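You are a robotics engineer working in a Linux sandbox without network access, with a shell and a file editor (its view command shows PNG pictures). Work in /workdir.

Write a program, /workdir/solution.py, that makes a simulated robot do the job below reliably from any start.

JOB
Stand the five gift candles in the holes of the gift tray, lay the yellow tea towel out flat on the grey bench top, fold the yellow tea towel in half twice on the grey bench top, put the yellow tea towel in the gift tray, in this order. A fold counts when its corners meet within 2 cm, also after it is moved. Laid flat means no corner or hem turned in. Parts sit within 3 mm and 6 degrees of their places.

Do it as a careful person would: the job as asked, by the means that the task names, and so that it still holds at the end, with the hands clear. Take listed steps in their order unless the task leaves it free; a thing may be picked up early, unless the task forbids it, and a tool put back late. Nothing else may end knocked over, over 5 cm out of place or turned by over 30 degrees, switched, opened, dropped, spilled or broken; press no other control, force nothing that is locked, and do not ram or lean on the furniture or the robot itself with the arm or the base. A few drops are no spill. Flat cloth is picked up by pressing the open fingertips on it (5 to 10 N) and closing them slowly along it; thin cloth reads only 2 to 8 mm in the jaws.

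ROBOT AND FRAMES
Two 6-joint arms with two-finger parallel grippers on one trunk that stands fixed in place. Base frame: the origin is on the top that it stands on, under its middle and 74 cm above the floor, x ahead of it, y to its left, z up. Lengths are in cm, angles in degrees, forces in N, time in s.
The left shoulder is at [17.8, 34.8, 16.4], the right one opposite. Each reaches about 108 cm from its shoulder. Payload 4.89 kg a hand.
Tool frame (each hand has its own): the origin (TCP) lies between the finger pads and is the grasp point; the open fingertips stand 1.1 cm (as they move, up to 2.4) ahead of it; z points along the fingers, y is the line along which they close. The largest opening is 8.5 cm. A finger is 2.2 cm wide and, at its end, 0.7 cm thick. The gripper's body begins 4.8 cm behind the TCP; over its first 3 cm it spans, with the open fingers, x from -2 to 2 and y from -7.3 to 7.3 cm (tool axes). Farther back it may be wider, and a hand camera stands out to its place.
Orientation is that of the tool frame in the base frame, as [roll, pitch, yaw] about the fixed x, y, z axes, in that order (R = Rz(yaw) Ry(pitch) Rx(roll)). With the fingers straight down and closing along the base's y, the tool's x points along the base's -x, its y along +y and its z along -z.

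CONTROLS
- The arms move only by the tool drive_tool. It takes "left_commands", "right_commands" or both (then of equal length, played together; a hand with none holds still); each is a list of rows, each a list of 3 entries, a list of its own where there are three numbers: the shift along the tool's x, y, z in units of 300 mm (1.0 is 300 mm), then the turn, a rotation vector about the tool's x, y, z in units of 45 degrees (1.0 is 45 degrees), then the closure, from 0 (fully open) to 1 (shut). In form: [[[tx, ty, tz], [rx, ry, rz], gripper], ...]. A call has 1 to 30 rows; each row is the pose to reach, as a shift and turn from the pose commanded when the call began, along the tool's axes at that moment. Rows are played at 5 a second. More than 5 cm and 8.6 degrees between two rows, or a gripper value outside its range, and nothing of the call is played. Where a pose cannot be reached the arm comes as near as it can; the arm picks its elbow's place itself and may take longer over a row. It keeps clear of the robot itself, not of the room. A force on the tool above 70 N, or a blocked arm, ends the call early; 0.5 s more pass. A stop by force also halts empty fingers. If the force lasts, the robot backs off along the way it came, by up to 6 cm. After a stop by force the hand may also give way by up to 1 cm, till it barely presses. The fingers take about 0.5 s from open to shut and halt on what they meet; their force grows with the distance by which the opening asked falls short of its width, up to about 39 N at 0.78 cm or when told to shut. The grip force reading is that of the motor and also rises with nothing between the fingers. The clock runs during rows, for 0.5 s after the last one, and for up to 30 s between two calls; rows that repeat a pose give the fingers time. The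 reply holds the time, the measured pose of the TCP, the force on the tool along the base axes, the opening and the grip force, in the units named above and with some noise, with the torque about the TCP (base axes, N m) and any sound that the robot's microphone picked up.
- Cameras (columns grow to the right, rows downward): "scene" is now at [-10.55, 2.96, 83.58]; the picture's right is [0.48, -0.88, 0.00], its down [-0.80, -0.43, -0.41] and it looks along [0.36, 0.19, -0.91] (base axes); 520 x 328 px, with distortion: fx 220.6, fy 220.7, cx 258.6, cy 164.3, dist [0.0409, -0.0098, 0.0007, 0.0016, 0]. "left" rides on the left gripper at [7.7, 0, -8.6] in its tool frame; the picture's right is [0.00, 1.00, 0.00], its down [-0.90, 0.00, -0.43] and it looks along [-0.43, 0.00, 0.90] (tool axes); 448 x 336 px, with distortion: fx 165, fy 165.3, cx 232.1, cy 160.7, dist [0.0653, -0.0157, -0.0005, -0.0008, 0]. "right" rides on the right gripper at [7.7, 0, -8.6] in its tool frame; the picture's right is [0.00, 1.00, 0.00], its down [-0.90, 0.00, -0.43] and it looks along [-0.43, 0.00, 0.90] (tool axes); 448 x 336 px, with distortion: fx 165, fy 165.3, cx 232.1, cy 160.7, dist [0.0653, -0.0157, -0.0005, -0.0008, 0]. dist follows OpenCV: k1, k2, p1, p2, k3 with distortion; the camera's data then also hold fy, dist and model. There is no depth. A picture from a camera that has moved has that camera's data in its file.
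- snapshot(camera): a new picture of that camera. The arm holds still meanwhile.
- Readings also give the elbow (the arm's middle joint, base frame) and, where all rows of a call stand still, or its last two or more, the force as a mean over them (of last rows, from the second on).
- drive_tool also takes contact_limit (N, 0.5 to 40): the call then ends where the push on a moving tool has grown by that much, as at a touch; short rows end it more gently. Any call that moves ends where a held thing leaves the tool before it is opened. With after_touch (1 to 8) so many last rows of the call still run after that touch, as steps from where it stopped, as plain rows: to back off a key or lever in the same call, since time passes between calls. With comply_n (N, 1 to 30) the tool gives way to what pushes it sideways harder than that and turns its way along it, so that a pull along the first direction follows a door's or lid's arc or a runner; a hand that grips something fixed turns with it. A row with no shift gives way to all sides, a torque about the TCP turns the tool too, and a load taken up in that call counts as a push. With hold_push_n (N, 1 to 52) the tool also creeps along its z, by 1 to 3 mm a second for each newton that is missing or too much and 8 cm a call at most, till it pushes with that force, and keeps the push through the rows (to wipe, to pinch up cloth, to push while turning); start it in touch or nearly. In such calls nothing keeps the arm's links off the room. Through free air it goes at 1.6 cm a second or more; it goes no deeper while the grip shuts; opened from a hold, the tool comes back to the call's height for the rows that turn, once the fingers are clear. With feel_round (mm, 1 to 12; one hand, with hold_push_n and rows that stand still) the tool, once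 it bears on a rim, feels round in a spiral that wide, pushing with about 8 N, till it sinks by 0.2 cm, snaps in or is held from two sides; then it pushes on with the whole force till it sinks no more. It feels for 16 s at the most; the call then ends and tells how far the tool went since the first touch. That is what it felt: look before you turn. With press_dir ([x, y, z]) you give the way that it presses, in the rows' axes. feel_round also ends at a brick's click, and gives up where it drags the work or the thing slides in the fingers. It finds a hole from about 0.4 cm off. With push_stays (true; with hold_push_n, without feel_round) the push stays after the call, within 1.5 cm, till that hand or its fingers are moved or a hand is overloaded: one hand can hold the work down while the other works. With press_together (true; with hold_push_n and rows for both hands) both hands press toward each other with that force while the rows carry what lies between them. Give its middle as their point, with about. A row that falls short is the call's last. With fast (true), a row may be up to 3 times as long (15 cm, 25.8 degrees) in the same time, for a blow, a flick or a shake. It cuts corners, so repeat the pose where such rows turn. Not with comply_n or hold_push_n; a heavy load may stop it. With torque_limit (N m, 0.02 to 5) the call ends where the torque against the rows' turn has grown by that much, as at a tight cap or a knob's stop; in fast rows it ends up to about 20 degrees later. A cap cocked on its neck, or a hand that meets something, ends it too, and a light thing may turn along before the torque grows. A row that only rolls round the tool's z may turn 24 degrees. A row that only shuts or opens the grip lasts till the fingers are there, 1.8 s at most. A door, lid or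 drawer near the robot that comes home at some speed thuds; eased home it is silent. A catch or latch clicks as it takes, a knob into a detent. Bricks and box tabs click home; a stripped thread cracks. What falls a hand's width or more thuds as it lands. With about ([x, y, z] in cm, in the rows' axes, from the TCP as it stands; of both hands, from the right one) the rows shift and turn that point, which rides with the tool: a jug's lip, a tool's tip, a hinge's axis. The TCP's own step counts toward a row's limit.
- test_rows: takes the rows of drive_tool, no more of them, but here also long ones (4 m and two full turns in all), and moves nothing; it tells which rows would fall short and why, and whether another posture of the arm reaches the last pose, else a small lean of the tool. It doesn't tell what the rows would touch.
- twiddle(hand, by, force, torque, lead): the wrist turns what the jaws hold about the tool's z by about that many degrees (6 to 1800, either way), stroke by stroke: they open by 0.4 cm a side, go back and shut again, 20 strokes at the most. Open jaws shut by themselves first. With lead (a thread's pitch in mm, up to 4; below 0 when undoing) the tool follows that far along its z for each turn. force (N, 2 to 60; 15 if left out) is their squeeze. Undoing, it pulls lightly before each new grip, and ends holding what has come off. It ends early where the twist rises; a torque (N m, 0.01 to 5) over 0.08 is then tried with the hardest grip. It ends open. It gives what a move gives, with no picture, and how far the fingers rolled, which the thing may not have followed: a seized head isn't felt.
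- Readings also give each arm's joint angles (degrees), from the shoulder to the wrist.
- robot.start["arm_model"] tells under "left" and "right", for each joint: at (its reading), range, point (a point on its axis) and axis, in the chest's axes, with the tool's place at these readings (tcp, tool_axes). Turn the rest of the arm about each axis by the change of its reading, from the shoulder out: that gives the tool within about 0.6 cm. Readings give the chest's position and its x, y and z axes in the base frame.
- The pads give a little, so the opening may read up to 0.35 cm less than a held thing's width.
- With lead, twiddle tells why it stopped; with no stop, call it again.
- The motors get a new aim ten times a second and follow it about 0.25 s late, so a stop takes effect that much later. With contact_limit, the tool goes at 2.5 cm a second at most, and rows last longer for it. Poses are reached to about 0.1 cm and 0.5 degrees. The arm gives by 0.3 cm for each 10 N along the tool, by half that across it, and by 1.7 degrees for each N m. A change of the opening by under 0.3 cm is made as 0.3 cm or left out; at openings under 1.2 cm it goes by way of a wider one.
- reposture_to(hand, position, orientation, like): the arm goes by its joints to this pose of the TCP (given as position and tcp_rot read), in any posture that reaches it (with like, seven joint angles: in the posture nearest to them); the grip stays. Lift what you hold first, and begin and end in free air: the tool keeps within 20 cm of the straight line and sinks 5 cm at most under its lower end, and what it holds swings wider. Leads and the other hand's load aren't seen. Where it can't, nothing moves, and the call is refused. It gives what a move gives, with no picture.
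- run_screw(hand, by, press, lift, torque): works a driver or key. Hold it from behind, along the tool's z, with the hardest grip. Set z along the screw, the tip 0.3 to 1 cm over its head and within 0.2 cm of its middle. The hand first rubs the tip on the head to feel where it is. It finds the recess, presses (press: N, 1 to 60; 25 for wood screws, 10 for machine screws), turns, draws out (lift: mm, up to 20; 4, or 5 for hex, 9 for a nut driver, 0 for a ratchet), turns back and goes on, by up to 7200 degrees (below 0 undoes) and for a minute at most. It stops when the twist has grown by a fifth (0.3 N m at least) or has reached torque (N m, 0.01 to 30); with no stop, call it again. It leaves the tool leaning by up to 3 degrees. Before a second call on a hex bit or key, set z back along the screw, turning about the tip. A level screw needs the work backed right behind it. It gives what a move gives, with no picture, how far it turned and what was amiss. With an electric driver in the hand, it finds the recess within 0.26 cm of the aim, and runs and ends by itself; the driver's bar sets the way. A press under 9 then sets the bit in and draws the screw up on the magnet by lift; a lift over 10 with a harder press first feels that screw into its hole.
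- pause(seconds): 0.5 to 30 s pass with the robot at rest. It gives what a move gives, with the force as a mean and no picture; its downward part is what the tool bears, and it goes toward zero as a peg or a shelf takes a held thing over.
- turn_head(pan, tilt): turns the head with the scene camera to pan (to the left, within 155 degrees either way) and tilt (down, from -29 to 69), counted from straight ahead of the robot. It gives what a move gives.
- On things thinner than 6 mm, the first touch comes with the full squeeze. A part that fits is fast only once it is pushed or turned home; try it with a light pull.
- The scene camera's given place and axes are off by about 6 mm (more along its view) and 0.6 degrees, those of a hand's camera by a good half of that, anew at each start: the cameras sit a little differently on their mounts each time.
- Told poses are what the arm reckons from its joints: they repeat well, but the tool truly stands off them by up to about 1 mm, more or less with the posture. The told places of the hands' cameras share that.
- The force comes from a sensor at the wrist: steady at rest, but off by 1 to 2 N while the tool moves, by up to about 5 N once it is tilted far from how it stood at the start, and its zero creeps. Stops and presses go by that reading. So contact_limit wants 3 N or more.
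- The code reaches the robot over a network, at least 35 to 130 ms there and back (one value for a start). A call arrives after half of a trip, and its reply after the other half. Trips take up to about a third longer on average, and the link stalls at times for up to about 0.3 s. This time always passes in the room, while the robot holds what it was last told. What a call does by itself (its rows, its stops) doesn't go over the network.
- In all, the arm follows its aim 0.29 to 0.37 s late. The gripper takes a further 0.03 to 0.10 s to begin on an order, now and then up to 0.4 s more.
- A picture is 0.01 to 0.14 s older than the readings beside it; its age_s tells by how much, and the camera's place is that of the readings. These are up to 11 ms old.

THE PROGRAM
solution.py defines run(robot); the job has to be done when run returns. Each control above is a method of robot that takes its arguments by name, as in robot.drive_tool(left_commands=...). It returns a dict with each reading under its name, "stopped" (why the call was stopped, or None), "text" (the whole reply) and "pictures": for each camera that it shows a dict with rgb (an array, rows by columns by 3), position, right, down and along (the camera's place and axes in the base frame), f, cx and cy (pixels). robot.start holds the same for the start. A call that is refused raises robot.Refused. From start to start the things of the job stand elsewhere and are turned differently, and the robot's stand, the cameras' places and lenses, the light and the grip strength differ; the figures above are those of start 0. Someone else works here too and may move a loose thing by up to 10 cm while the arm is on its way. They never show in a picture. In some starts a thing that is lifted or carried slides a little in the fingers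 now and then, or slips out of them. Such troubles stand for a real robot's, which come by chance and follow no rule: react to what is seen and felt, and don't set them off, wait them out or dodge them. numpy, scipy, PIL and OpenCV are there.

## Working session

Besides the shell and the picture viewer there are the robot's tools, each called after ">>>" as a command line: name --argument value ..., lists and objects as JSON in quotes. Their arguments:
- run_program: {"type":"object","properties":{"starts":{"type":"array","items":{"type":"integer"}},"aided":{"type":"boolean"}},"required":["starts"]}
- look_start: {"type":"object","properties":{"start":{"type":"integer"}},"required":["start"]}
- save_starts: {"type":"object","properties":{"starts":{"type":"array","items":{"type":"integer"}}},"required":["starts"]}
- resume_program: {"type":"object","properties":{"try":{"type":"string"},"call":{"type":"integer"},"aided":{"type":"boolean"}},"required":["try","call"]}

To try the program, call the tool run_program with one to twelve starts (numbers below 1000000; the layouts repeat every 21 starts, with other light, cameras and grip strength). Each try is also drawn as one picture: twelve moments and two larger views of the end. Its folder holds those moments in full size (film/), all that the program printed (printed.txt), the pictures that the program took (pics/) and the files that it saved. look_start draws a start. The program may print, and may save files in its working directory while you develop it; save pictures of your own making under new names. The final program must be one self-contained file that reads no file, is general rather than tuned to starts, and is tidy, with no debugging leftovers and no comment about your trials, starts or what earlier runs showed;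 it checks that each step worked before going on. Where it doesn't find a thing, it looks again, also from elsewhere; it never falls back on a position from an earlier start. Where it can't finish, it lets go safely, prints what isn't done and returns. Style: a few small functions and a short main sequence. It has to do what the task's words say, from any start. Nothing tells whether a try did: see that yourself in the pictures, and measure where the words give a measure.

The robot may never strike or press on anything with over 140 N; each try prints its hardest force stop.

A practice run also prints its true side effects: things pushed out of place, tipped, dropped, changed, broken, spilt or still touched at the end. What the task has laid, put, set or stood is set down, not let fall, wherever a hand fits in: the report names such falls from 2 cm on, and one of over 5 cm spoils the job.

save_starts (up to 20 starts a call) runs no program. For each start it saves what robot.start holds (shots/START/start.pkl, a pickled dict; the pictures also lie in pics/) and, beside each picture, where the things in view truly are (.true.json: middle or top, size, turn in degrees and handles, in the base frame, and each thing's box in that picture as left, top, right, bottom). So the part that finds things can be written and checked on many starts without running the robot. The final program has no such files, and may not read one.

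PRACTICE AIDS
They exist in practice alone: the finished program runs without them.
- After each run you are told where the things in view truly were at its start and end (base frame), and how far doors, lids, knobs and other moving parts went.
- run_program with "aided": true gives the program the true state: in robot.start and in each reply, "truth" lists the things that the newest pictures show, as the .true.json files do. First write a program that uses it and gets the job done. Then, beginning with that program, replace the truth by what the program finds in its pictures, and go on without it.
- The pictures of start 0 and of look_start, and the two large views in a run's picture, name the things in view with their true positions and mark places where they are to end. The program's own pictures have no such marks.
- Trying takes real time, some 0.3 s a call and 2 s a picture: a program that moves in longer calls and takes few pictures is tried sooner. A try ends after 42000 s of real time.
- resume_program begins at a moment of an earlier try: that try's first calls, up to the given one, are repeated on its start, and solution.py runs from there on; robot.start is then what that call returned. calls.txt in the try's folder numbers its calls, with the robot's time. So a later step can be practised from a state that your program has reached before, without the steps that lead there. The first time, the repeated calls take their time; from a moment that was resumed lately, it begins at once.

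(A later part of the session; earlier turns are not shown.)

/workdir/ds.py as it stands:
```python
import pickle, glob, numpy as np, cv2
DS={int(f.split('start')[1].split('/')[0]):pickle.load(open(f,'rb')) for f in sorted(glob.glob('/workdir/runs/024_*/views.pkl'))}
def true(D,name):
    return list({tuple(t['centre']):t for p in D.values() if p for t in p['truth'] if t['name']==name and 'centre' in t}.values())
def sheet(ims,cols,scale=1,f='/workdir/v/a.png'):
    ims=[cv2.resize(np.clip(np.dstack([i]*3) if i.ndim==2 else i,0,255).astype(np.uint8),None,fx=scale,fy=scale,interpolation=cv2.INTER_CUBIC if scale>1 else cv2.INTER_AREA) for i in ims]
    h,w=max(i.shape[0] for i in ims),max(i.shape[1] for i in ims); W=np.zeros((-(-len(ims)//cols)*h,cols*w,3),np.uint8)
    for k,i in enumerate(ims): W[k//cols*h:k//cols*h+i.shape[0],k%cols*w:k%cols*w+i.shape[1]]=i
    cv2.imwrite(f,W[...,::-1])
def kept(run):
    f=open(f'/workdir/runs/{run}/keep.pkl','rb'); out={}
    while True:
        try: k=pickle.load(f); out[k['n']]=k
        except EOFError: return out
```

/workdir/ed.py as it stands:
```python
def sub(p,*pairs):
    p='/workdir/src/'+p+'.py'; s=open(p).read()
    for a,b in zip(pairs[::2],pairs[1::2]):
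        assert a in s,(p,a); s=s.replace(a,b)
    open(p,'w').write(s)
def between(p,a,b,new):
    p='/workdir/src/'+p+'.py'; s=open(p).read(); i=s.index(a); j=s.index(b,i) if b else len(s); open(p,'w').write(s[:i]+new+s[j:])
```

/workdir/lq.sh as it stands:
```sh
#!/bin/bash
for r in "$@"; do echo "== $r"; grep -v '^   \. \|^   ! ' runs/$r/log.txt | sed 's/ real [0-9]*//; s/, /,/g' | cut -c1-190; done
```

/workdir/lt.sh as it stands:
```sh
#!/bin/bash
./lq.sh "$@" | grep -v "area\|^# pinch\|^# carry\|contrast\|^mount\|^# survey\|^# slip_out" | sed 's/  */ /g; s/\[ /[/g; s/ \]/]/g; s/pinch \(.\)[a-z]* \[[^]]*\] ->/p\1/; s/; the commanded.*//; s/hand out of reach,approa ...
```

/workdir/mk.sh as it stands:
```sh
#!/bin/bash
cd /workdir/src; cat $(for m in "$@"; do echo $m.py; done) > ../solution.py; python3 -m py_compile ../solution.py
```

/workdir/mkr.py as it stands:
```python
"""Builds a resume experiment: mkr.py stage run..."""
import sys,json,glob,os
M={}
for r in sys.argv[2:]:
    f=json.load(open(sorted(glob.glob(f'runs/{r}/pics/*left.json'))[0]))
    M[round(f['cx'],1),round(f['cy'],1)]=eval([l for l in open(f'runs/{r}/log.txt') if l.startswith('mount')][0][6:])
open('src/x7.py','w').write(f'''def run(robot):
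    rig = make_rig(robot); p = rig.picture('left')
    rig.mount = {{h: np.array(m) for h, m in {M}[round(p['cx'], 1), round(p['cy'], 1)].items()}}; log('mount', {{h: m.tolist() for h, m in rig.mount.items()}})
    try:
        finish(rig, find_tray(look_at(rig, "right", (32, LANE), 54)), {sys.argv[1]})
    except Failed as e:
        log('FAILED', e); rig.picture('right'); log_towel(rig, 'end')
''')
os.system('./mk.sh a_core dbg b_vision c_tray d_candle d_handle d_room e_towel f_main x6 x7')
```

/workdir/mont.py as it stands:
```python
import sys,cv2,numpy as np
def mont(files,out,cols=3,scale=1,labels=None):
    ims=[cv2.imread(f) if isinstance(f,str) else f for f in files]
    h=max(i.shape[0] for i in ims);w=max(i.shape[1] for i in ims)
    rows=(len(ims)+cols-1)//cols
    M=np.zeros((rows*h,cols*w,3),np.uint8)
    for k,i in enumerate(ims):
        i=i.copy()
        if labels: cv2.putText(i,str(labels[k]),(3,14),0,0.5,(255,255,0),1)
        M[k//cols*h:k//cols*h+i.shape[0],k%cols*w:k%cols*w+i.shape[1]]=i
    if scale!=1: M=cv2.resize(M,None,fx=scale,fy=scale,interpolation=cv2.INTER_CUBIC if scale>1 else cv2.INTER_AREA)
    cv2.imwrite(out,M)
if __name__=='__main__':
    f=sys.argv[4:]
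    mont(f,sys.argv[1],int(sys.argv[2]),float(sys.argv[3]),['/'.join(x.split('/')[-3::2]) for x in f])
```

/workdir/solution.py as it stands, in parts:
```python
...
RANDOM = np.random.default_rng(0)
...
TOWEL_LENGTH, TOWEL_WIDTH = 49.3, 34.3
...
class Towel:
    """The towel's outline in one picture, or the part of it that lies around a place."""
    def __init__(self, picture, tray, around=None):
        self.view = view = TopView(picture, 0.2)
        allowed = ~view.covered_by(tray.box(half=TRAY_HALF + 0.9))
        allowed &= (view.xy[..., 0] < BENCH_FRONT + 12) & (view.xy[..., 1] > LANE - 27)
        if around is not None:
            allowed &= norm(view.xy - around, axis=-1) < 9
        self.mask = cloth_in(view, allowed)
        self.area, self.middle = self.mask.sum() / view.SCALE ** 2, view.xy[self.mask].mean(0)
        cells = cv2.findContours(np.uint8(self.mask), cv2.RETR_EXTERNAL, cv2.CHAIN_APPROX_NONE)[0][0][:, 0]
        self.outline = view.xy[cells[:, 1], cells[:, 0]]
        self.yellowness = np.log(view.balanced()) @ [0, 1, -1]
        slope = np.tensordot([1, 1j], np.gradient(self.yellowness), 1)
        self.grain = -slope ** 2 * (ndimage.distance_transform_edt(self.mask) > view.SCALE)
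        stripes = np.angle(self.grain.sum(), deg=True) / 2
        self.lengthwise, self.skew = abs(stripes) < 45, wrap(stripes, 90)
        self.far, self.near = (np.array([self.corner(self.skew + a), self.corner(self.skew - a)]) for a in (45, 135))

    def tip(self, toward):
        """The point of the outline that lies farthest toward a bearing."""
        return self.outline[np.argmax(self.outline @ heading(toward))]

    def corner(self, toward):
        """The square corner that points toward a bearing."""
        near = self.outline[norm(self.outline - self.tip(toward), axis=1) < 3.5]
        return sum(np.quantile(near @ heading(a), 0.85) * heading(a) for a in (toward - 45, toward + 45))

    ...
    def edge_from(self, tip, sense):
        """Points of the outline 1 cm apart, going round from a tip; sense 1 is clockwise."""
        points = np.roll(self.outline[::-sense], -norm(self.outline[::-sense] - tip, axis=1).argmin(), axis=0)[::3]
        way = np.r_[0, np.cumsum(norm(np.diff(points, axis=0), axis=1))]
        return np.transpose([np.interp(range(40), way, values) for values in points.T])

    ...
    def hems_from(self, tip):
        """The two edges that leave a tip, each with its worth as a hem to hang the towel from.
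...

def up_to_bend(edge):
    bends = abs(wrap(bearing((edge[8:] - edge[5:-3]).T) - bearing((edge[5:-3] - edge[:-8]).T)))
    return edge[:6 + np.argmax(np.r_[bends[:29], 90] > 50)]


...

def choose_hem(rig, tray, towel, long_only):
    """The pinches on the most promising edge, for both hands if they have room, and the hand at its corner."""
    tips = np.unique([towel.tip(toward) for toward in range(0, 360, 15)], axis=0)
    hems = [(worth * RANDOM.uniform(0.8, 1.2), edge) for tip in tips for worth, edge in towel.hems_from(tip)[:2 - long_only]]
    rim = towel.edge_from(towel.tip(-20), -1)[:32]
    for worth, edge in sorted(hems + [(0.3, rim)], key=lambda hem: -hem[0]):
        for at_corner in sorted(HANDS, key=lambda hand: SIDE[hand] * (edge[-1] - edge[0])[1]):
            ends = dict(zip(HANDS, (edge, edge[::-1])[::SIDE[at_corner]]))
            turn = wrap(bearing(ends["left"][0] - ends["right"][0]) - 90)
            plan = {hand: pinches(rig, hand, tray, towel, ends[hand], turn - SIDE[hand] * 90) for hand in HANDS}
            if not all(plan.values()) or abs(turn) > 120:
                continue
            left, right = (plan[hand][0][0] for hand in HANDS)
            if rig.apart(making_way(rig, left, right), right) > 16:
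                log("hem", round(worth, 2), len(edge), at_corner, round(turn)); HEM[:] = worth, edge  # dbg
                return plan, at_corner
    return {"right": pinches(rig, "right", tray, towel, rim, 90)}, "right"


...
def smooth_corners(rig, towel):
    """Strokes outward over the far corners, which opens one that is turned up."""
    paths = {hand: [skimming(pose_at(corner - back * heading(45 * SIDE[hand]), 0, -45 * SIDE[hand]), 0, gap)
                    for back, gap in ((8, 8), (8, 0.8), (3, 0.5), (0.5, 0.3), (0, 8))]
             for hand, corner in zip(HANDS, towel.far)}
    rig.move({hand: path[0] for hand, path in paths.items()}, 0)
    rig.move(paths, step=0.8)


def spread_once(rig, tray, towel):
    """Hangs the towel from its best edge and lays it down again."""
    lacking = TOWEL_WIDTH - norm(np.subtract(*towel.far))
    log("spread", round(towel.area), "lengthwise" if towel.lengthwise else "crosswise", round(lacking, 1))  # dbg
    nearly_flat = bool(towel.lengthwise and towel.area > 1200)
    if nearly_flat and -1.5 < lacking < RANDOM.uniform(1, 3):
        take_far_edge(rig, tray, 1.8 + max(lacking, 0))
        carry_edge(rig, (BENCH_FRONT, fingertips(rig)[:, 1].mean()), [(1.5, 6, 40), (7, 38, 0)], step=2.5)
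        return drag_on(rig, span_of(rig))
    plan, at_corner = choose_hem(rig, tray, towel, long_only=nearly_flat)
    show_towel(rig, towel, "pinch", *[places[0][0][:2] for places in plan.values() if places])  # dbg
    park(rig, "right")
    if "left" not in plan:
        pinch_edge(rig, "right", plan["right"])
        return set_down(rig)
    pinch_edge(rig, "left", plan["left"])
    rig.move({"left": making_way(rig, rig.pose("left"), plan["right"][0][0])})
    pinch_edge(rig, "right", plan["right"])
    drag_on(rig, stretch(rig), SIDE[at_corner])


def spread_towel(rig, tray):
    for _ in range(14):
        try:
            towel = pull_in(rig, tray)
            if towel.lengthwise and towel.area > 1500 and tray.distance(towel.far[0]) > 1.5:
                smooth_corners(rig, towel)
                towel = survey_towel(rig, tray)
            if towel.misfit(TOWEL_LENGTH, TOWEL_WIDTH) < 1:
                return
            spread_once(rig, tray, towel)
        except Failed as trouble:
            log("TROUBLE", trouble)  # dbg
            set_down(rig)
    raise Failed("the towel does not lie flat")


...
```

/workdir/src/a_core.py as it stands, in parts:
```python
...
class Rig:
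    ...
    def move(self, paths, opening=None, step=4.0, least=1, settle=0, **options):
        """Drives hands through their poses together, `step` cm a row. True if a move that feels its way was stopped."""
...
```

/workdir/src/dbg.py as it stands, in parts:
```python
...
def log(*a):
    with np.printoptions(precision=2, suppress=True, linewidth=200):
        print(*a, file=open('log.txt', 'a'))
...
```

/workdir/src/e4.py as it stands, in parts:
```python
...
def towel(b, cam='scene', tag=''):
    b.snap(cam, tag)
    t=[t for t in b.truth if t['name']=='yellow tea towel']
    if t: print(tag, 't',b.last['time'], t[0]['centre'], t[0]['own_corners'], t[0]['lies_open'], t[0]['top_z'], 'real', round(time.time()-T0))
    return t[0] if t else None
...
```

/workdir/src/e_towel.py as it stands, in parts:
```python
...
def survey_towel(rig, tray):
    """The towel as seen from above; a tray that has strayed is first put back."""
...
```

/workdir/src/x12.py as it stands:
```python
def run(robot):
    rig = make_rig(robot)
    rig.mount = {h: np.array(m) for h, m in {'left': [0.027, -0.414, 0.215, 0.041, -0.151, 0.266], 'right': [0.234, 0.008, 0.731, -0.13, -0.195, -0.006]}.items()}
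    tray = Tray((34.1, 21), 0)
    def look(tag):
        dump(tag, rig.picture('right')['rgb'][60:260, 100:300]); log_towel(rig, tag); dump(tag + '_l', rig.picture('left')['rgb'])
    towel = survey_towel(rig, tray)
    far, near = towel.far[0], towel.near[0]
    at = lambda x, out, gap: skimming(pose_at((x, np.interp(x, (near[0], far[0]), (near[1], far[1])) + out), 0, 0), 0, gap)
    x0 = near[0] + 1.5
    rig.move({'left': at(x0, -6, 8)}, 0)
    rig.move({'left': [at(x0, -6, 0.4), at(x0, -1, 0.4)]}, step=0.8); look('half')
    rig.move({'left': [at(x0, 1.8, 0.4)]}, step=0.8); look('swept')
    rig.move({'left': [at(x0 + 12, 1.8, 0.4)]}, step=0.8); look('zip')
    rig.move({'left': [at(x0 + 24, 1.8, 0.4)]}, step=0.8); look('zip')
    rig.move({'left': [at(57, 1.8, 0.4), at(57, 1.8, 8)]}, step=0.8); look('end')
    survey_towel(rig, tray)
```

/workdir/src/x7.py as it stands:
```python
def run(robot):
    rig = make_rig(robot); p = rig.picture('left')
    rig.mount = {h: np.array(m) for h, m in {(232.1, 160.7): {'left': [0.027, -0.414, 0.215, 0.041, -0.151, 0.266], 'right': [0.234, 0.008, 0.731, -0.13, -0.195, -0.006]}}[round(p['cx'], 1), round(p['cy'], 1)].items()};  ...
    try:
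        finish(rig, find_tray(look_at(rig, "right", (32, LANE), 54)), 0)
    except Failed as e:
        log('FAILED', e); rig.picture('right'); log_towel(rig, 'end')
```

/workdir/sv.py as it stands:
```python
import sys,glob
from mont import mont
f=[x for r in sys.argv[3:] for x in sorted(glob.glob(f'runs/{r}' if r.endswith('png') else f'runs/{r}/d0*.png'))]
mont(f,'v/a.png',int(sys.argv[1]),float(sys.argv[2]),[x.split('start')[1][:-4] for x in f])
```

View /workdir/v/a.png

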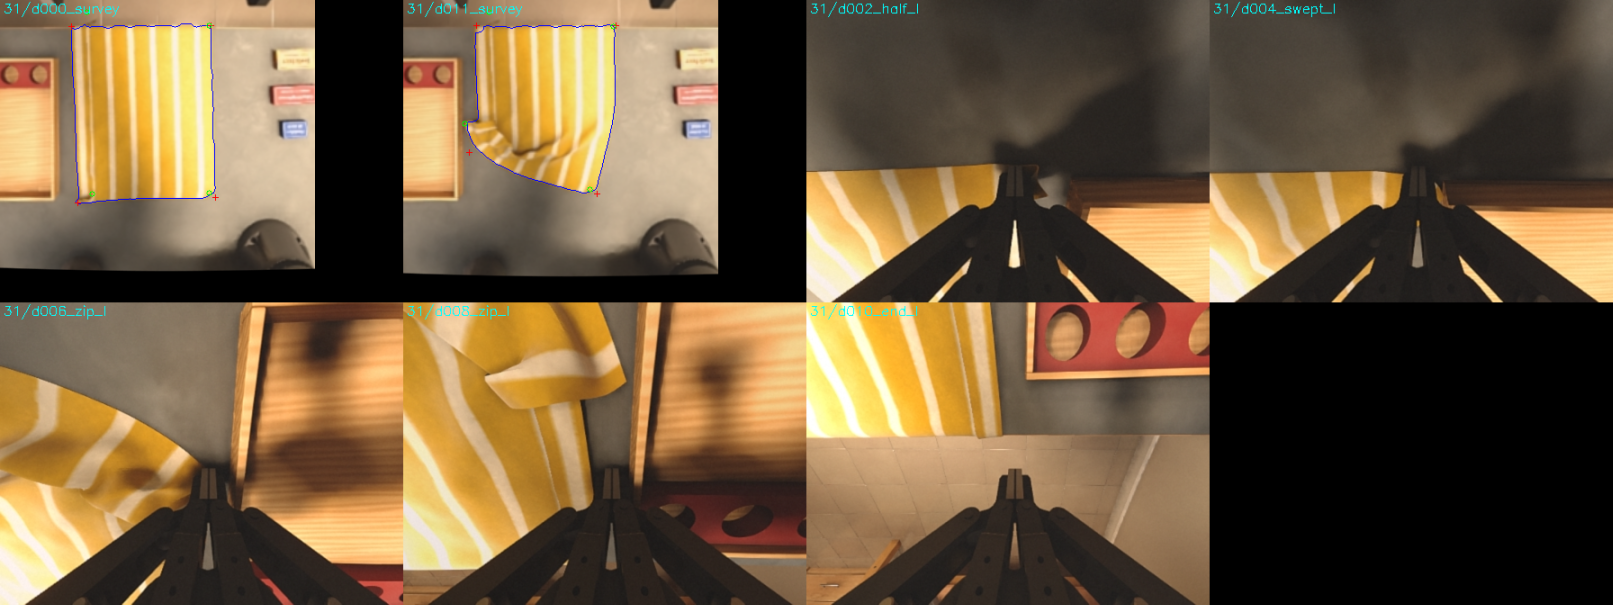

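```bash
cd /workdir; python3 - <<'E'
s=open('src/x12.py').read()
s=s[:s.index('    x0 =')].replace('+ out), 0, 0), 0, gap)','+ out), 0, -90), 5, gap)')+'''    for x in np.arange(near[0] + 4.5, 58, 8):
        rig.move({'left': at(x, -6, 5)}, 5)
        rig.move({'left': [at(x, -6, 0.4), at(x, 0, 0.35), at(x, 1.8, 0.3), at(x, 1.8, 5)]}, step=0.8); look('swept')
    survey_towel(rig, tray)
'''
open('src/x12.py','w').write(s)
E
./mk.sh a_core dbg b_vision c_tray d_candle d_handle d_room e_towel f_main x12
```

```text
(no output)
```

>>> resume_program --try "037_start31" --call 160 --aided true

```text
start 31: the program ran to its end; ended at 411 s after 26 calls; force stops 0; side effects: none; picture: runs/042_start31/film.png
truly, at the start (base frame, cm): gift tray middle [26.8, 16.3, 1.5], turned 12.0 degrees; gift candle middle [48.6, 44.0, 3.5], turned 86.0 degrees; gift candle middle [41.8, 52.4, 1.9], turned -7.0 degrees; gift candle middle [37.2, 38.1, 3.0], turned -165.0 degrees; gift candle middle [17.5, 56.4, 1.9], turned -115.0 degrees; yellow tea towel middle [40.4, -10.0, 2.1], its own corners [[28.6, -13.4, 0.1], [36.1, -7.0, 0.1], [37.3, -2.3, 0.1], [55.2, -20.2, 0.1]], 25% lying open; grey bench top top [15.7, -10.4, 0.0], turned -90.0 degrees; gift tray top [23.9, 15.7, 0.5], turned 12.0 degrees; candle board middle [35.0, 44.9, 0.5], turned 86.0 degrees
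truly, at the end (base frame, cm): gift tray middle [34.1, 21.6, 1.5], turned 0.0 degrees; gift candle middle [48.6, 44.0, 3.5], turned 86.0 degrees; gift candle middle [41.8, 52.4, 1.9], turned -7.0 degrees; gift candle middle [41.2, 39.6, 1.9], turned -94.0 degrees; gift candle middle [30.1, 42.2, 3.5], turned -142.0 degrees; gift candle middle [17.5, 56.4, 1.9], turned -115.0 degrees; yellow tea towel middle [42.8, 0.6, -0.5], its own corners [[56.5, -5.3, -14.0], [59.8, 8.9, -7.0], [18.3, 5.4, 3.5], [25.5, -17.5, 1.0]], 48% lying open; grey bench top top [15.7, -10.4, 0.0], turned -90.0 degrees; gift tray top [31.2, 21.6, 0.5], turned 0.0 degrees; candle board middle [35.0, 44.9, 0.5], turned 86.0 degrees
```

```bash
cd /workdir; ./lq.sh 042_start31 | grep "^#\|!!" | cut -c1-140; python3 sv.py 4 0.9 '042_start31/d*survey.png' '042_start31/d*_l.png'
```

```text
# survey call 3 t 369.7 [[56.4,-28.5,-10.9],[59.4,-1.1,-9.6],[19.0,-2.4,2.5],[19.3,-28.4,1.0]] 0.72 2.5
# swept call 6 t 378.7 [[56.4,-28.8,-8.5],[59.6,-1.3,-9.6],[18.6,1.3,0.7],[17.1,-23.3,1.0]] 0.73 1.9
# swept call 10 t 385.4 [[56.1,-26.4,-8.3],[59.5,1.4,-9.6],[20.3,2.4,4.1],[17.4,-19.3,1.0]] 0.66 4.1
# swept call 14 t 392.1 [[56.2,-21.4,-6.7],[59.3,4.7,-9.7],[20.1,2.7,4.6],[20.1,-16.2,1.0]] 0.55 4.6
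# swept call 18 t 398.8 [[56.3,-12.7,-8.7],[59.2,9.2,-8.1],[18.3,5.4,3.5],[25.0,-17.2,1.0]] 0.48 3.6
# swept call 22 t 405.6 [[56.1,-5.3,-14.0],[59.8,8.9,-7.0],[18.3,5.4,3.5],[25.5,-17.5,1.0]] 0.48 3.5
# survey call 26 t 411.1 [[56.5,-5.3,-14.0],[59.8,8.9,-7.0],[18.3,5.4,3.5],[25.5,-17.5,1.0]] 0.48 3.5
```

View /workdir/v/a.png

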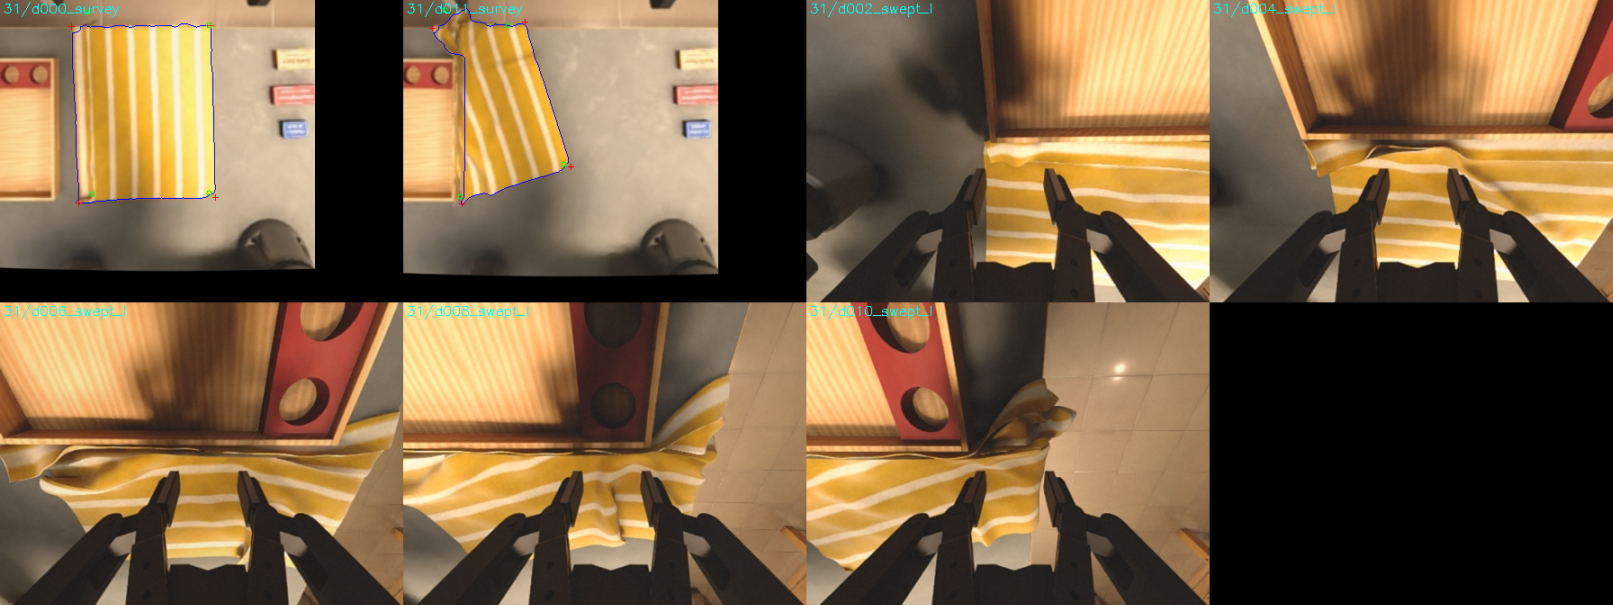

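```bash
cd /workdir; python3 - <<'E'
from ed import *
sub('e_towel','''def choose_hem(rig, tray, towel, long_only):
    """The pinches on the most promising edge, for both hands if they have room, and the hand at its corner."""
    tips = np.unique([towel.tip(toward) for toward in range(0, 360, 15)], axis=0)
    hems = [(worth * RANDOM.uniform(0.8, 1.2), edge) for tip in tips for worth, edge in towel.hems_from(tip)[:2 - long_only]]
    rim = towel.edge_from(towel.tip(-20), -1)[:32]
    for worth, edge in sorted(hems + [(0.3, rim)], key=lambda hem: -hem[0]):''',
'''def choose_hem(rig, tray, towel):
    """The pinches on the most promising edge, for both hands if they have room, and the hand at its corner."""
    rim = towel.edge_from(towel.tip(-20), -1)[:32]
    for worth, edge in sorted(towel.hems() + [(0.3, rim)], key=lambda hem: -hem[0] * RANDOM.uniform(0.8, 1.2)):''',
'choose_hem(rig, tray, towel, long_only=nearly_flat)','choose_hem(rig, tray, towel)',
'''    nearly_flat = bool(towel.lengthwise and towel.area > 1200)
    if nearly_flat and''','''    if towel.nearly_flat and''',
'''        self.far, self.near = (np''','''        self.nearly_flat = self.lengthwise and self.area > 0.75 * TOWEL_LENGTH * TOWEL_WIDTH
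        self.far, self.near = (np''',
'''

def up_to_bend(''','''
    def hems(self):
        """Edges to hang the towel from, with their worth. A side that is turned in opens when it hangs from the other."""
        if self.nearly_flat:
            return [(1, self.edge_from(corner, sense)[:25]) for corner, sense in zip(self.far, (-1, 1))]
        tips = np.unique([self.tip(toward) for toward in range(0, 360, 15)], axis=0)
        return [hem for tip in tips for hem in self.hems_from(tip)]


def up_to_bend(''',
'((8, 8), (8, 0.8), (3, 0.5), (0.5, 0.3), (0, 8))','((7, 8), (7, 0.9), (3, 0.55), (0.5, 0.45), (0.5, 0.1), (0.5, 8))')
E
python3 mkr.py 0 037_start31; sed -i 's/for _ in range(14):/for _ in range(6):/' solution.py
cat >> solution.py <<'E'
h0 = Towel.hems; FIRST = [1]
def hems(self):
    if FIRST: FIRST.pop(); return h0(self)[1:]
    return h0(self)
Towel.hems = hems
E
```

```text
(no output)
```

>>> resume_program --try "037_start31" --call 160 --aided true

```text
start 31: the program ran to its end; ended at 839 s after 213 calls; force stops 0; side effects: none; picture: runs/043_start31/film.png
truly, at the start (base frame, cm): gift tray middle [26.8, 16.3, 1.5], turned 12.0 degrees; gift candle middle [48.6, 44.0, 3.5], turned 86.0 degrees; gift candle middle [41.8, 52.4, 1.9], turned -7.0 degrees; gift candle middle [37.2, 38.1, 3.0], turned -165.0 degrees; gift candle middle [17.5, 56.4, 1.9], turned -115.0 degrees; yellow tea towel middle [40.4, -10.0, 2.1], its own corners [[28.6, -13.4, 0.1], [36.1, -7.0, 0.1], [37.3, -2.3, 0.1], [55.2, -20.2, 0.1]], 25% lying open; grey bench top top [15.7, -10.4, 0.0], turned -90.0 degrees; gift tray top [23.9, 15.7, 0.5], turned 12.0 degrees; candle board middle [35.0, 44.9, 0.5], turned 86.0 degrees
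truly, at the end (base frame, cm): gift tray middle [34.1, 21.0, 1.5], turned 0.0 degrees; gift candle middle [48.6, 44.0, 3.5], turned 86.0 degrees; gift candle middle [41.8, 52.4, 1.9], turned -7.0 degrees; gift candle middle [41.2, 39.3, 1.9], turned -98.0 degrees; gift candle middle [30.1, 42.2, 3.5], turned -142.0 degrees; gift candle middle [17.5, 56.4, 1.9], turned -115.0 degrees; yellow tea towel middle [30.6, 20.6, 0.9], its own corners [[39.3, 9.3, 0.8], [38.8, 9.0, 0.9], [38.7, 8.4, 1.4], [38.8, 9.0, 0.7]], 26% lying open; grey bench top top [15.7, -10.4, 0.0], turned -90.0 degrees; gift tray top [31.2, 21.0, 0.5], turned 0.0 degrees; tealight pack middle [49.2, -46.8, 1.0], turned 93.0 degrees; birthday candle pack middle [41.4, -46.8, 0.9], turned 93.0 degrees; green mailer right inner wall middle [39.5, -58.6, 0.2], turned to 0.0 degrees (shut 90.0, open 0.0); green mailer right wall top middle [39.5, -62.1, 0.2], turned to 0.0 degrees (shut 90.0, open 0.0); matchbox middle [33.8, -46.8, 0.8], turned 93.0 degrees; green mailer right front ear middle [48.6, -66.7, 0.2], turned to -0.0 degrees (shut 90.0, open 0.0); green mailer right outer wall middle [39.5, -65.7, 0.2], turned to -0.0 degrees (shut 90.0, open 0.0)
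truly, parts that move: green mailer right inner wall turns from 90 (shut) to 0 (open) degrees: 0 at the start, 0 to 0 on the way, 0 at the end; green mailer right wall top turns from 90 (shut) to 0 (open) degrees: 0 at the start, 0 to 0 on the way, 0 at the end; green mailer right front ear turns from 90 (shut) to 0 (open) degrees: -0 at the start, -0 to -0 on the way, -0 at the end; green mailer right outer wall turns from 90 (shut) to 0 (open) degrees: -0 at the start, -0 to -0 on the way, -0 at the end; green mailer right back ear turns from 90 (shut) to 0 (open) degrees: 0 at the start, 0 to 0 on the way, 0 at the end; green mailer right lid wing turns from 90 (shut) to 0 (open) degrees: 0 at the start, 0 to 0 on the way, 0 at the end
```

```bash
cd /workdir; ./lt.sh 043_start31 | cut -c1-400; python3 sv.py 6 0.85 '043_start31/d00*.png' '043_start31/d01[0-7]*.png'
```

```text
== 043_start31  !! margin right -0.4 [12.77 -17.49 3. 9.7 0.12 0.11]  !! margin right -0.2 [13.9 -17.39 5.55 13.79 3.24 -0.03]  !! margin right -0.2 [13.86 -17.31 3.74 10.4 -0.12 -0.11]  !! margin right -0.5 [12.43 -17.35 2.98 9.8 0. -0.] m[-0.26 -0.12 -3.7 -3.47] 
spread 1524 lengthwise 3.7 hem 1 25 left -89 pl 0.23 pr 0.23 span 23.3 m[-15.11 -10.79 -3.67 -6.02] 
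spread 1091 crosswise 3.7 hem 2.82 34 left -89 pl 0.23 pr 0.28 span 32.7 m[-0.7 -0.69 -0.3 0.7] 
STAGE flat 106 widths [0.21,0.21] held 2.15 under [48.8 0.98] [49.6 -33.] under [48.6 0.8] [49.4 -33.] 
STAGE fold 141 [0.6 0.8] 1.6 [37.6,-16.4,0.2] m[0.56 0.02 -0.1 0.95] widths [0.28,0.23] held 2.46 under [52. -1.6] [51. -26.] under [51.6 -1.6] [51.2 -26.2] 
STAGE fold 184 [0.2 0.5 0.7 0.8 0.8 1.] 1.8 [43.5,-14.5,0.4] m[0.29 0.27 0.58 0.58] widths [0.44,0.48] 
STAGE fold 213 [0.2 0.6 0.6 0.8 0.9 1.2] 2.2 [30.6,20.6,0.9] 
```

View /workdir/v/a.png

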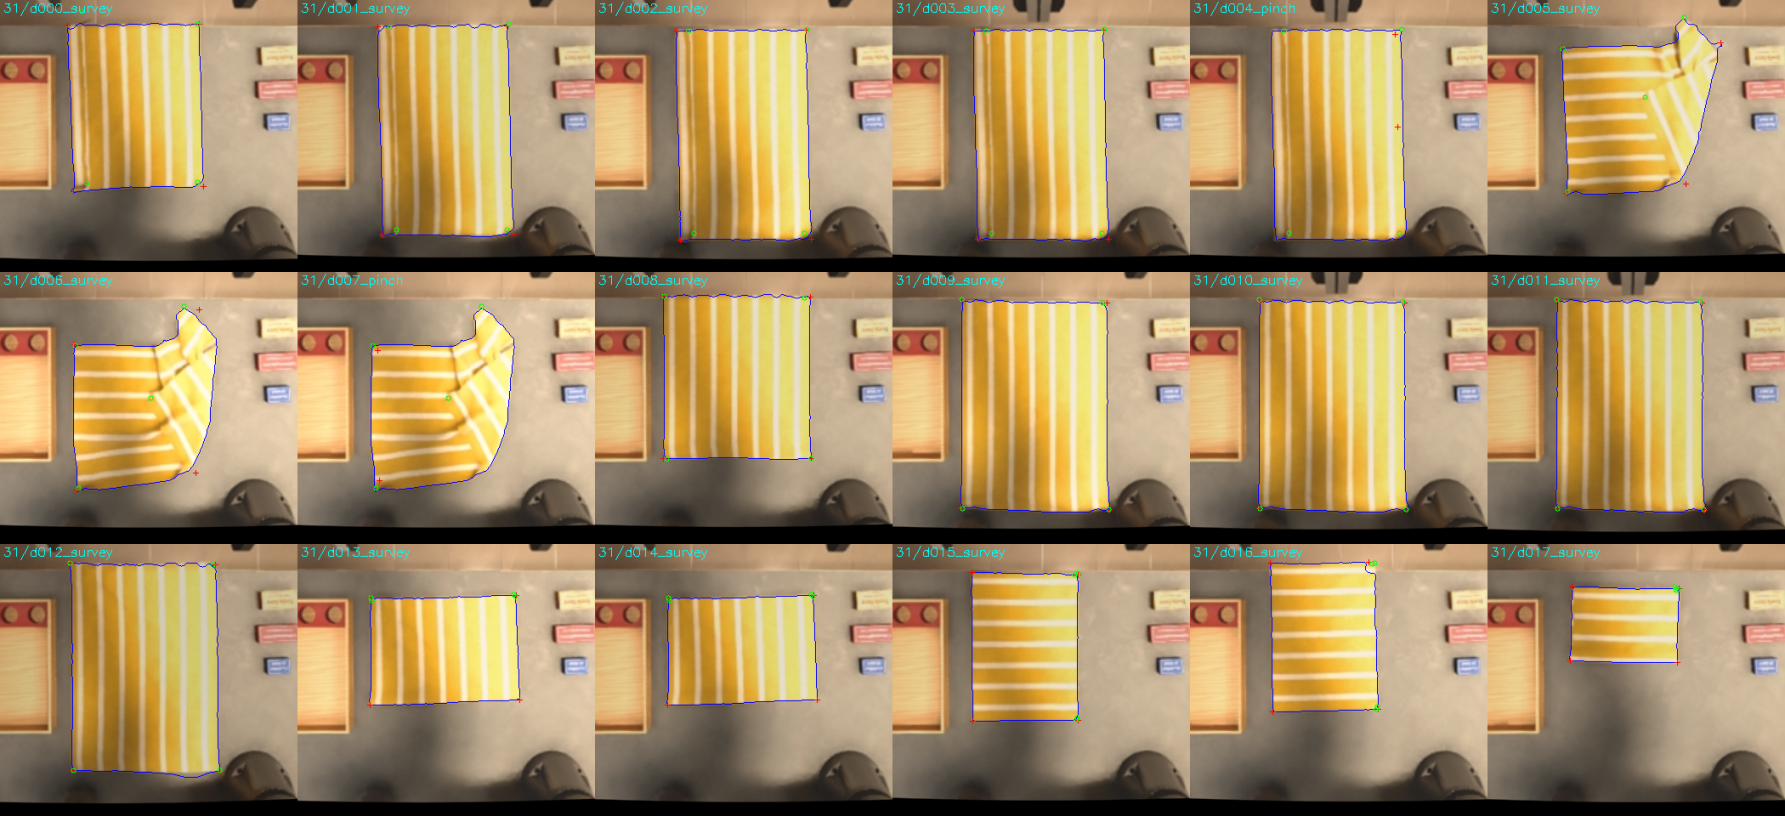

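```bash
cd /workdir; python3 - <<'E'
import cv2,glob,numpy as np
from ds import sheet
ims=[]
for f in sorted(glob.glob('runs/03[5-9]*/d*tray_survey.png')+glob.glob('runs/04*/d*tray_survey.png'))+['runs/040_start31/d003_survey.png','runs/043_start31/d016_survey.png','runs/037_start43/d018_survey.png']:
    im=cv2.imread(f)[...,::-1].astype(np.float32)[10:230,40:300]
    y=np.log(cv2.GaussianBlur(im,(0,0),0.8)+6)@[-1,2,-1]
    pal=np.array([[0,0,0],[0,0,160],[0,160,0],[200,0,0],[255,255,255]])
    ims+=[np.vstack([im,pal[np.digitize(y,[0.2,0.3,0.4,0.5])]]).astype(np.uint8)]
sheet(ims,7,0.9)
E
```

```text
(no output)
```

View /workdir/v/a.png

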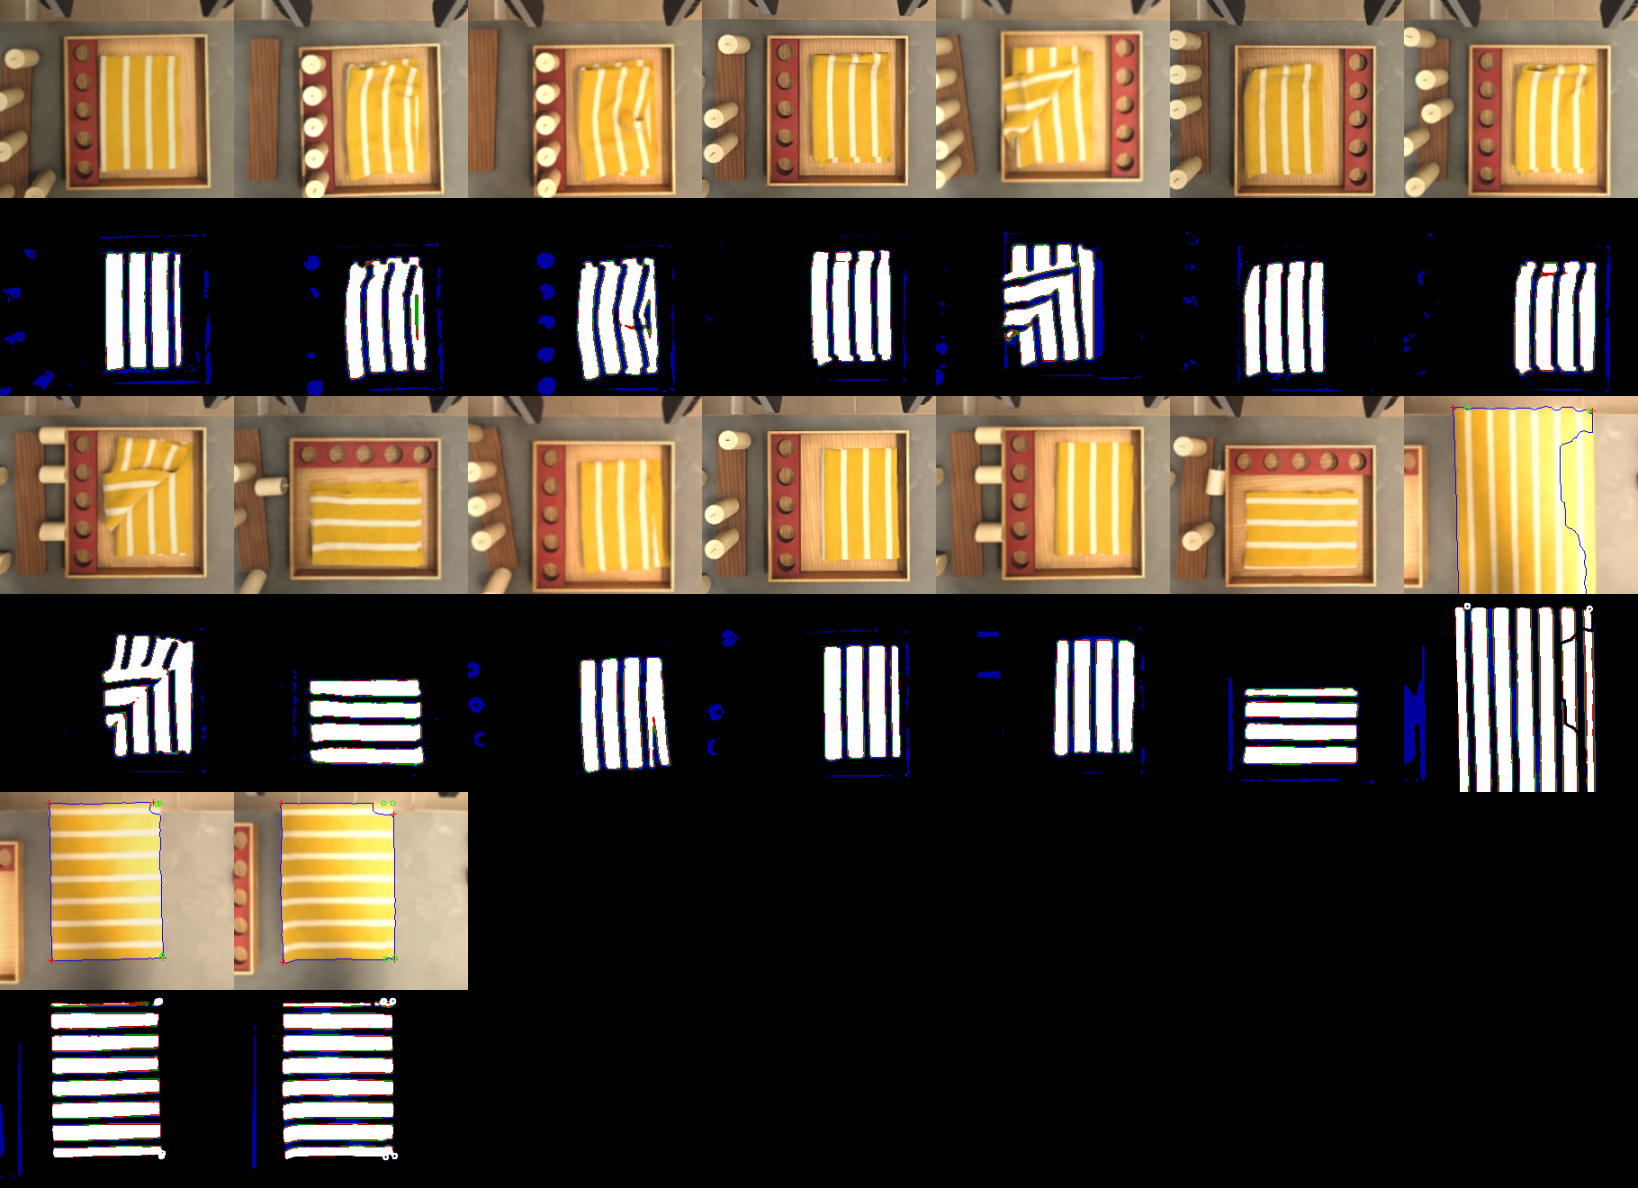

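```bash
cd /workdir; cat src/d_handle.py; grep -n "^def \|^class \|^    def " src/d_candle.py
```

```text
# ---------------------------------------------------------------- moving the candles

GRASP_OPENING, RELEASE_OPENING = 6.2, 5.2
# A hold is the slant of the fingers to the candle's axis, and how far from its middle toward the wick they close.
HOLDS = [*itertools.product((0, 15, -15), [1.1]), *itertools.product((30, -30, 45, -45, 53, -53), [1.5]),
         *itertools.product((70, -70, 90, -90, 115, -115, 135, -135), (0, 1.4, -1.4))]


def hand_points(opening):
    """Points on the gripper and its camera, in the tool's frame, as it closes from this opening on a candle."""
    fingers = [(x, side * (width / 2 + out), finger_reach(width) - back)
               for width in np.linspace(2 * CANDLE_RADIUS, opening, 3) for side in (-1, 1) for x in (-1.1, 0, 1.1)
               for out, back in ((0, 0), (0.8, 0), (1, 1.8), (1.7, 3.6), (3.1, 5.1))]
    sections = [(0, 2, 2, -4.8), (0, 2.2, 7, -7), (0, 3.8, 3, -8.3), (0, 3.8, 3, -10), (0, 4.5, 4, -14),
                (7.7, 1.5, 1, -8.4), (8.3, 2, 4, -9.8)]
    return np.array(fingers + [(x + side * thick, y, z) for x, thick, wide, z in sections
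                               for side in (-1, 1) for y in np.linspace(-wide, wide, wide + 2)])


def backed_off(pose):
    return shifted(pose, 7 * unit(UP - tool_axes(pose)[:, 2]))


def best_pose(rig, candle, hold, obstacles, opening):
    """The best pose that gives this hold on a candle, and how good it is."""
    level = unit(np.cross(candle.axis + (1e-3, 0, 0), UP))
    easy_yaw = bearing(candle.middle - rig.base["left"]) + 25
    hand = hand_points(opening)
    options = [(-np.inf, None)]
    for across in Rotation.from_rotvec(np.outer(range(0, 360, 12), candle.axis), degrees=True).apply(level):
        along = -heading(hold[0]) @ [candle.axis, np.cross(across, candle.axis)]
        if along[2] > -0.55:
            continue
        axes = np.array([np.cross(across, along), across, along]).T
        pose = pose_from(candle.middle + hold[1] * candle.axis - 1.5 * along, axes, easy_yaw)
        points = pose[:3] + hand @ axes.T
        clear = min([points[:, 2].min()] + [thing.clearance(points).min() for thing in obstacles])
        room = min(rig.margin("left", pose), rig.margin("left", backed_off(pose))) if clear > 0.1 else 0
        if room > 0.2 and abs(pose[5] - easy_yaw) < 155:
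            crowding = np.max(np.minimum(abs(points[:, 1] - 30) - 29, 13 - points[:, 2])).clip(0)
            ease = min(clear, 0.8) + min(room, 3) / 3 - 0.15 * crowding - 2 * abs(across[2]) - 2 * along[2]
            options.append((ease - abs(pose[5] - easy_yaw) / 500, pose))
    return max(options, key=lambda option: option[0])


def best_setting(rig, tray, filled, hold, others, into_hole=True):
    """Where a candle in this hold is best put: in a hole, else upright or else lying on the tray's floor."""
    spots = [tray.points([*FLOOR_MIDDLE, 0])[:2] + shift for shift in ((3, 0), (-3, -4), (-3, 4))]
    candles = others + [standing_in_tray(hole) for hole in tray.holes[filled]]
    if abs(hold[0]) > 60:
        goals = [(-6, Candle(np.r_[xy, TRAY_FLOOR + CANDLE_RADIUS], np.r_[heading(way), 0])) for xy in spots for way in (0, 50)]
    else:
        goals = [(-3, standing_in_tray(xy)) for xy in spots] + [(0, standing_in_tray(xy)) for xy in tray.holes if into_hole]
    options = [(-np.inf, None, None)]
    for worth, goal in goals:
        if all(other.clearance(goal.middle) > CANDLE_HALF + 0.5 for other in candles):
            ease, pose = best_pose(rig, goal, hold, [tray, *candles], RELEASE_OPENING)
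            options.append((worth + ease, pose, goal))
    return max(options, key=lambda option: option[0])


def plan_grasp(rig, tray, filled, loose, choice, tried):
    """The candle of the choice to move next, its hold and the pose for it; earlier tries count against them."""
    settings = {hold: best_setting(rig, tray, filled, hold, [c for c in loose if c not in choice])[0] for hold in HOLDS}
    obstacles = [tray, *loose, *map(standing_in_tray, tray.holes[filled])]
    options = [(-np.inf, choice[len(tried) % len(choice)], None, None)]
    for candle, hold in itertools.product(choice, HOLDS):
        ease, pose = best_pose(rig, candle, hold, [thing for thing in obstacles if thing is not candle], GRASP_OPENING)
        doubt = sum(1 + (hold == earlier) for place, earlier in tried if norm(place - candle.middle) < 2)
        options.append((ease + settings[hold] - doubt + 20 * min(candle.score, 0.65), candle, hold, pose))
    return max(options, key=lambda option: option[0])[1:]


def survey_candles(rig, tried):
    """The tray, which of its holes are filled, and the other candles."""
    tray, overview = locate_tray(rig)
    pictures = [overview, look_at(rig, "left", (24, 46), 44, -80), look_at(rig, "left", (34, 44), 47)]
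    pictures = [with_wax(picture, tray) for picture in pictures]
    filled = np.array([is_filled(pictures, hole) for hole in tray.holes])
    if not filled.all():
        tray = fit_holes(tray, [overview, look_at(rig, "left", tray.holes[~filled].mean(0), 30)], np.flatnonzero(~filled))[0]
    log("# survey", rig.robot.n, rig.state["time"], tray.middle, round(tray.yaw, 1), filled * 1); keep(rig, pictures)  # dbg
    return tray, filled, find_loose(pictures, tray, [standing_in_tray(hole) for hole in tray.holes[filled]], tried)


def inspect(rig, tray, candle):
    """The candle as seen from close by."""
    pictures = [with_wax(look_at(rig, "left", np.clip(candle.middle[:2], (17, -5), 56) + shift, 26), tray)
                for shift in ((-5, -8), (-5, 8), (6, 0))]
    seen = wick_up(pictures, fit_candle(pictures, tray, candle.middle))
    log_candle(rig, "inspect", candle, seen); keep(rig, pictures)  # dbg
    if seen.score < 0.42:
        raise Failed("the candle is not where it seemed to be")
    return seen


def check_held(rig):
    if abs(rig.width("left") - 2 * CANDLE_RADIUS) > 0.3:
        raise Failed("the candle is not in the fingers")


def pick_candle(rig, tray, candle, pose):
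    travel(rig, {"left": backed_off(pose)}, GRASP_OPENING)
    score = candle_scores(with_wax(rig.picture("left"), tray), candle.middle[None], candle.axis[None], 4)[0]
    log("  still there", round(score, 2))  # dbg
    if score < 0.2 * candle.score:
        raise Failed("the candle has been moved")
    if rig.move({"left": pose}, step=0.5, contact_limit=8):
        raise Failed("the way to the candle is blocked")
    rig.move({"left": pose}, 0, least=4, settle=1)
    check_held(rig)
    rig.move({"left": backed_off(pose)}, step=1.5)
    check_held(rig)


def lower_candle(rig, pose):
    """Lowers the candle till it bears, and feels for the hole if that is on its rim. True if it got down."""
    travel(rig, {"left": shifted(pose, 6.5 * UP)})
    check_held(rig)
    rig.picture("left"); log_candle(rig, "held", Candle(GOAL[0].middle + (rig.pose("left") - pose)[:3], GOAL[0].axis)); pose = shifted(pose, test_offset())  # dbg
    if not rig.move({"left": shifted(pose, 2.2 * UP)}, step=0.5, contact_limit=5):
        rig.move({"left": shifted(pose, -1.5 * UP)}, step=0.15, contact_limit=4)
    log("  above", round(rig.pose("left")[2] - pose[2], 2), rig.wrench("left")[0])  # dbg
    for search in ({}, {"feel_round": 6}):
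        if 0.85 < rig.pose("left")[2] - pose[2] < 2.6:
            rig.move({"left": rig.pose("left")}, least=12, hold_push_n=6, press_dir=(-UP @ tool_axes(pose)).tolist(), **search)
            log("  felt", round(rig.pose("left")[2] - pose[2], 2))  # dbg
    return rig.pose("left")[2] - pose[2] < 0.85


def set_candle(rig, tray, filled, hold, others):
    """Puts the candle in a hole; if it won't go in, also after a new look at the tray, on the tray's floor."""
    for into_hole in (True, True, False):
        _, pose, goal = best_setting(rig, tray, filled, hold, others, into_hole)
        if pose is not None: GOAL[:] = [goal]; log("  goal", goal.middle, pose[3:])  # dbg
        if pose is not None and lower_candle(rig, pose):
            rig.move({"left": rig.pose("left")}, RELEASE_OPENING, settle=1)
            rig.move({"left": backed_off(rig.pose("left"))}, step=1.5)
            return
        if into_hole:
            tray = locate_tray(rig)[0]
    raise Failed("the candle does not get down")


def roll_clear(rig, tray, candle):
    """Rolls a candle that the fingers can't get round away from the tray's wall."""
    way = 2 * unit(tray.middle - candle.middle[:2]) * (-1 if tray.distance(candle.middle) else 1)
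    pose = rig.stance("left", pose_at(candle.middle[:2] - way / 2, candle.middle[2] + 7, wrap(bearing(way), 180)))
    travel(rig, {"left": shifted(pose, -finger_reach(0) * tool_axes(pose)[:2, 2])}, 0)
    rig.move({"left": shifted(rig.pose("left"), -4 * UP)}, step=0.15, contact_limit=3)
    rig.move({"left": shifted(rig.pose("left"), np.r_[2 * way, -0.1])}, step=0.2, settle=3)
    rig.move({"left": shifted(rig.pose("left"), 4 * UP)}, step=0.5)


def stand_candles(rig):
    tried = []
    park(rig, "right")
    for _ in range(18):
        tray, filled, loose = survey_candles(rig, tried)
        if filled.all():
            return tray
        try:
            if not loose:
                continue
            candle = plan_grasp(rig, tray, filled, loose, loose, tried)[0]
            tried.append((candle.middle, None))
            loose.remove(candle)
            candle = inspect(rig, tray, candle)
            _, hold, pose = plan_grasp(rig, tray, filled, loose, [candle], tried)
            log("  hold", hold, candle.middle, pose)  # dbg
            if hold:
                tried[-1] = candle.middle, hold
                pick_candle(rig, tray, candle, pose)
                set_candle(rig, tray, filled, hold, loose)
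            elif len(candle.tries(tried)) > 1:
                roll_clear(rig, tray, candle)
        except Failed as trouble:
            log("TROUBLE", trouble)  # dbg
            if rig.opening["left"] == 0 and rig.width("left") > 1:
                rig.move({"left": at_height(rig.pose("left"), 2)}, step=0.5, contact_limit=5)
            rig.grip(["left"], GRASP_OPENING)
            rig.move({"left": backed_off(rig.pose("left"))}, step=1.5)
    raise Failed("not all candles stand in their holes")
10:class Candle:
13:    def __init__(self, middle, axis, score=0.0):
17:    def clearance(self, points):
23:    def tries(self, tried):
28:def with_wax(picture, tray):
42:def candle_edges(eye, middles, axes, grow):
56:def candle_scores(picture, middles, axes, band=1.2):
64:def refine(pictures, place, floor, axis, turn):
77:def fit_candle(pictures, tray, place):
89:def wick_evidence(picture, middle, axis):
99:def wick_up(pictures, candle):
107:def is_filled(pictures, hole):
113:def standing_in_tray(place):
117:def find_loose(pictures, tray, seated, tried):
```

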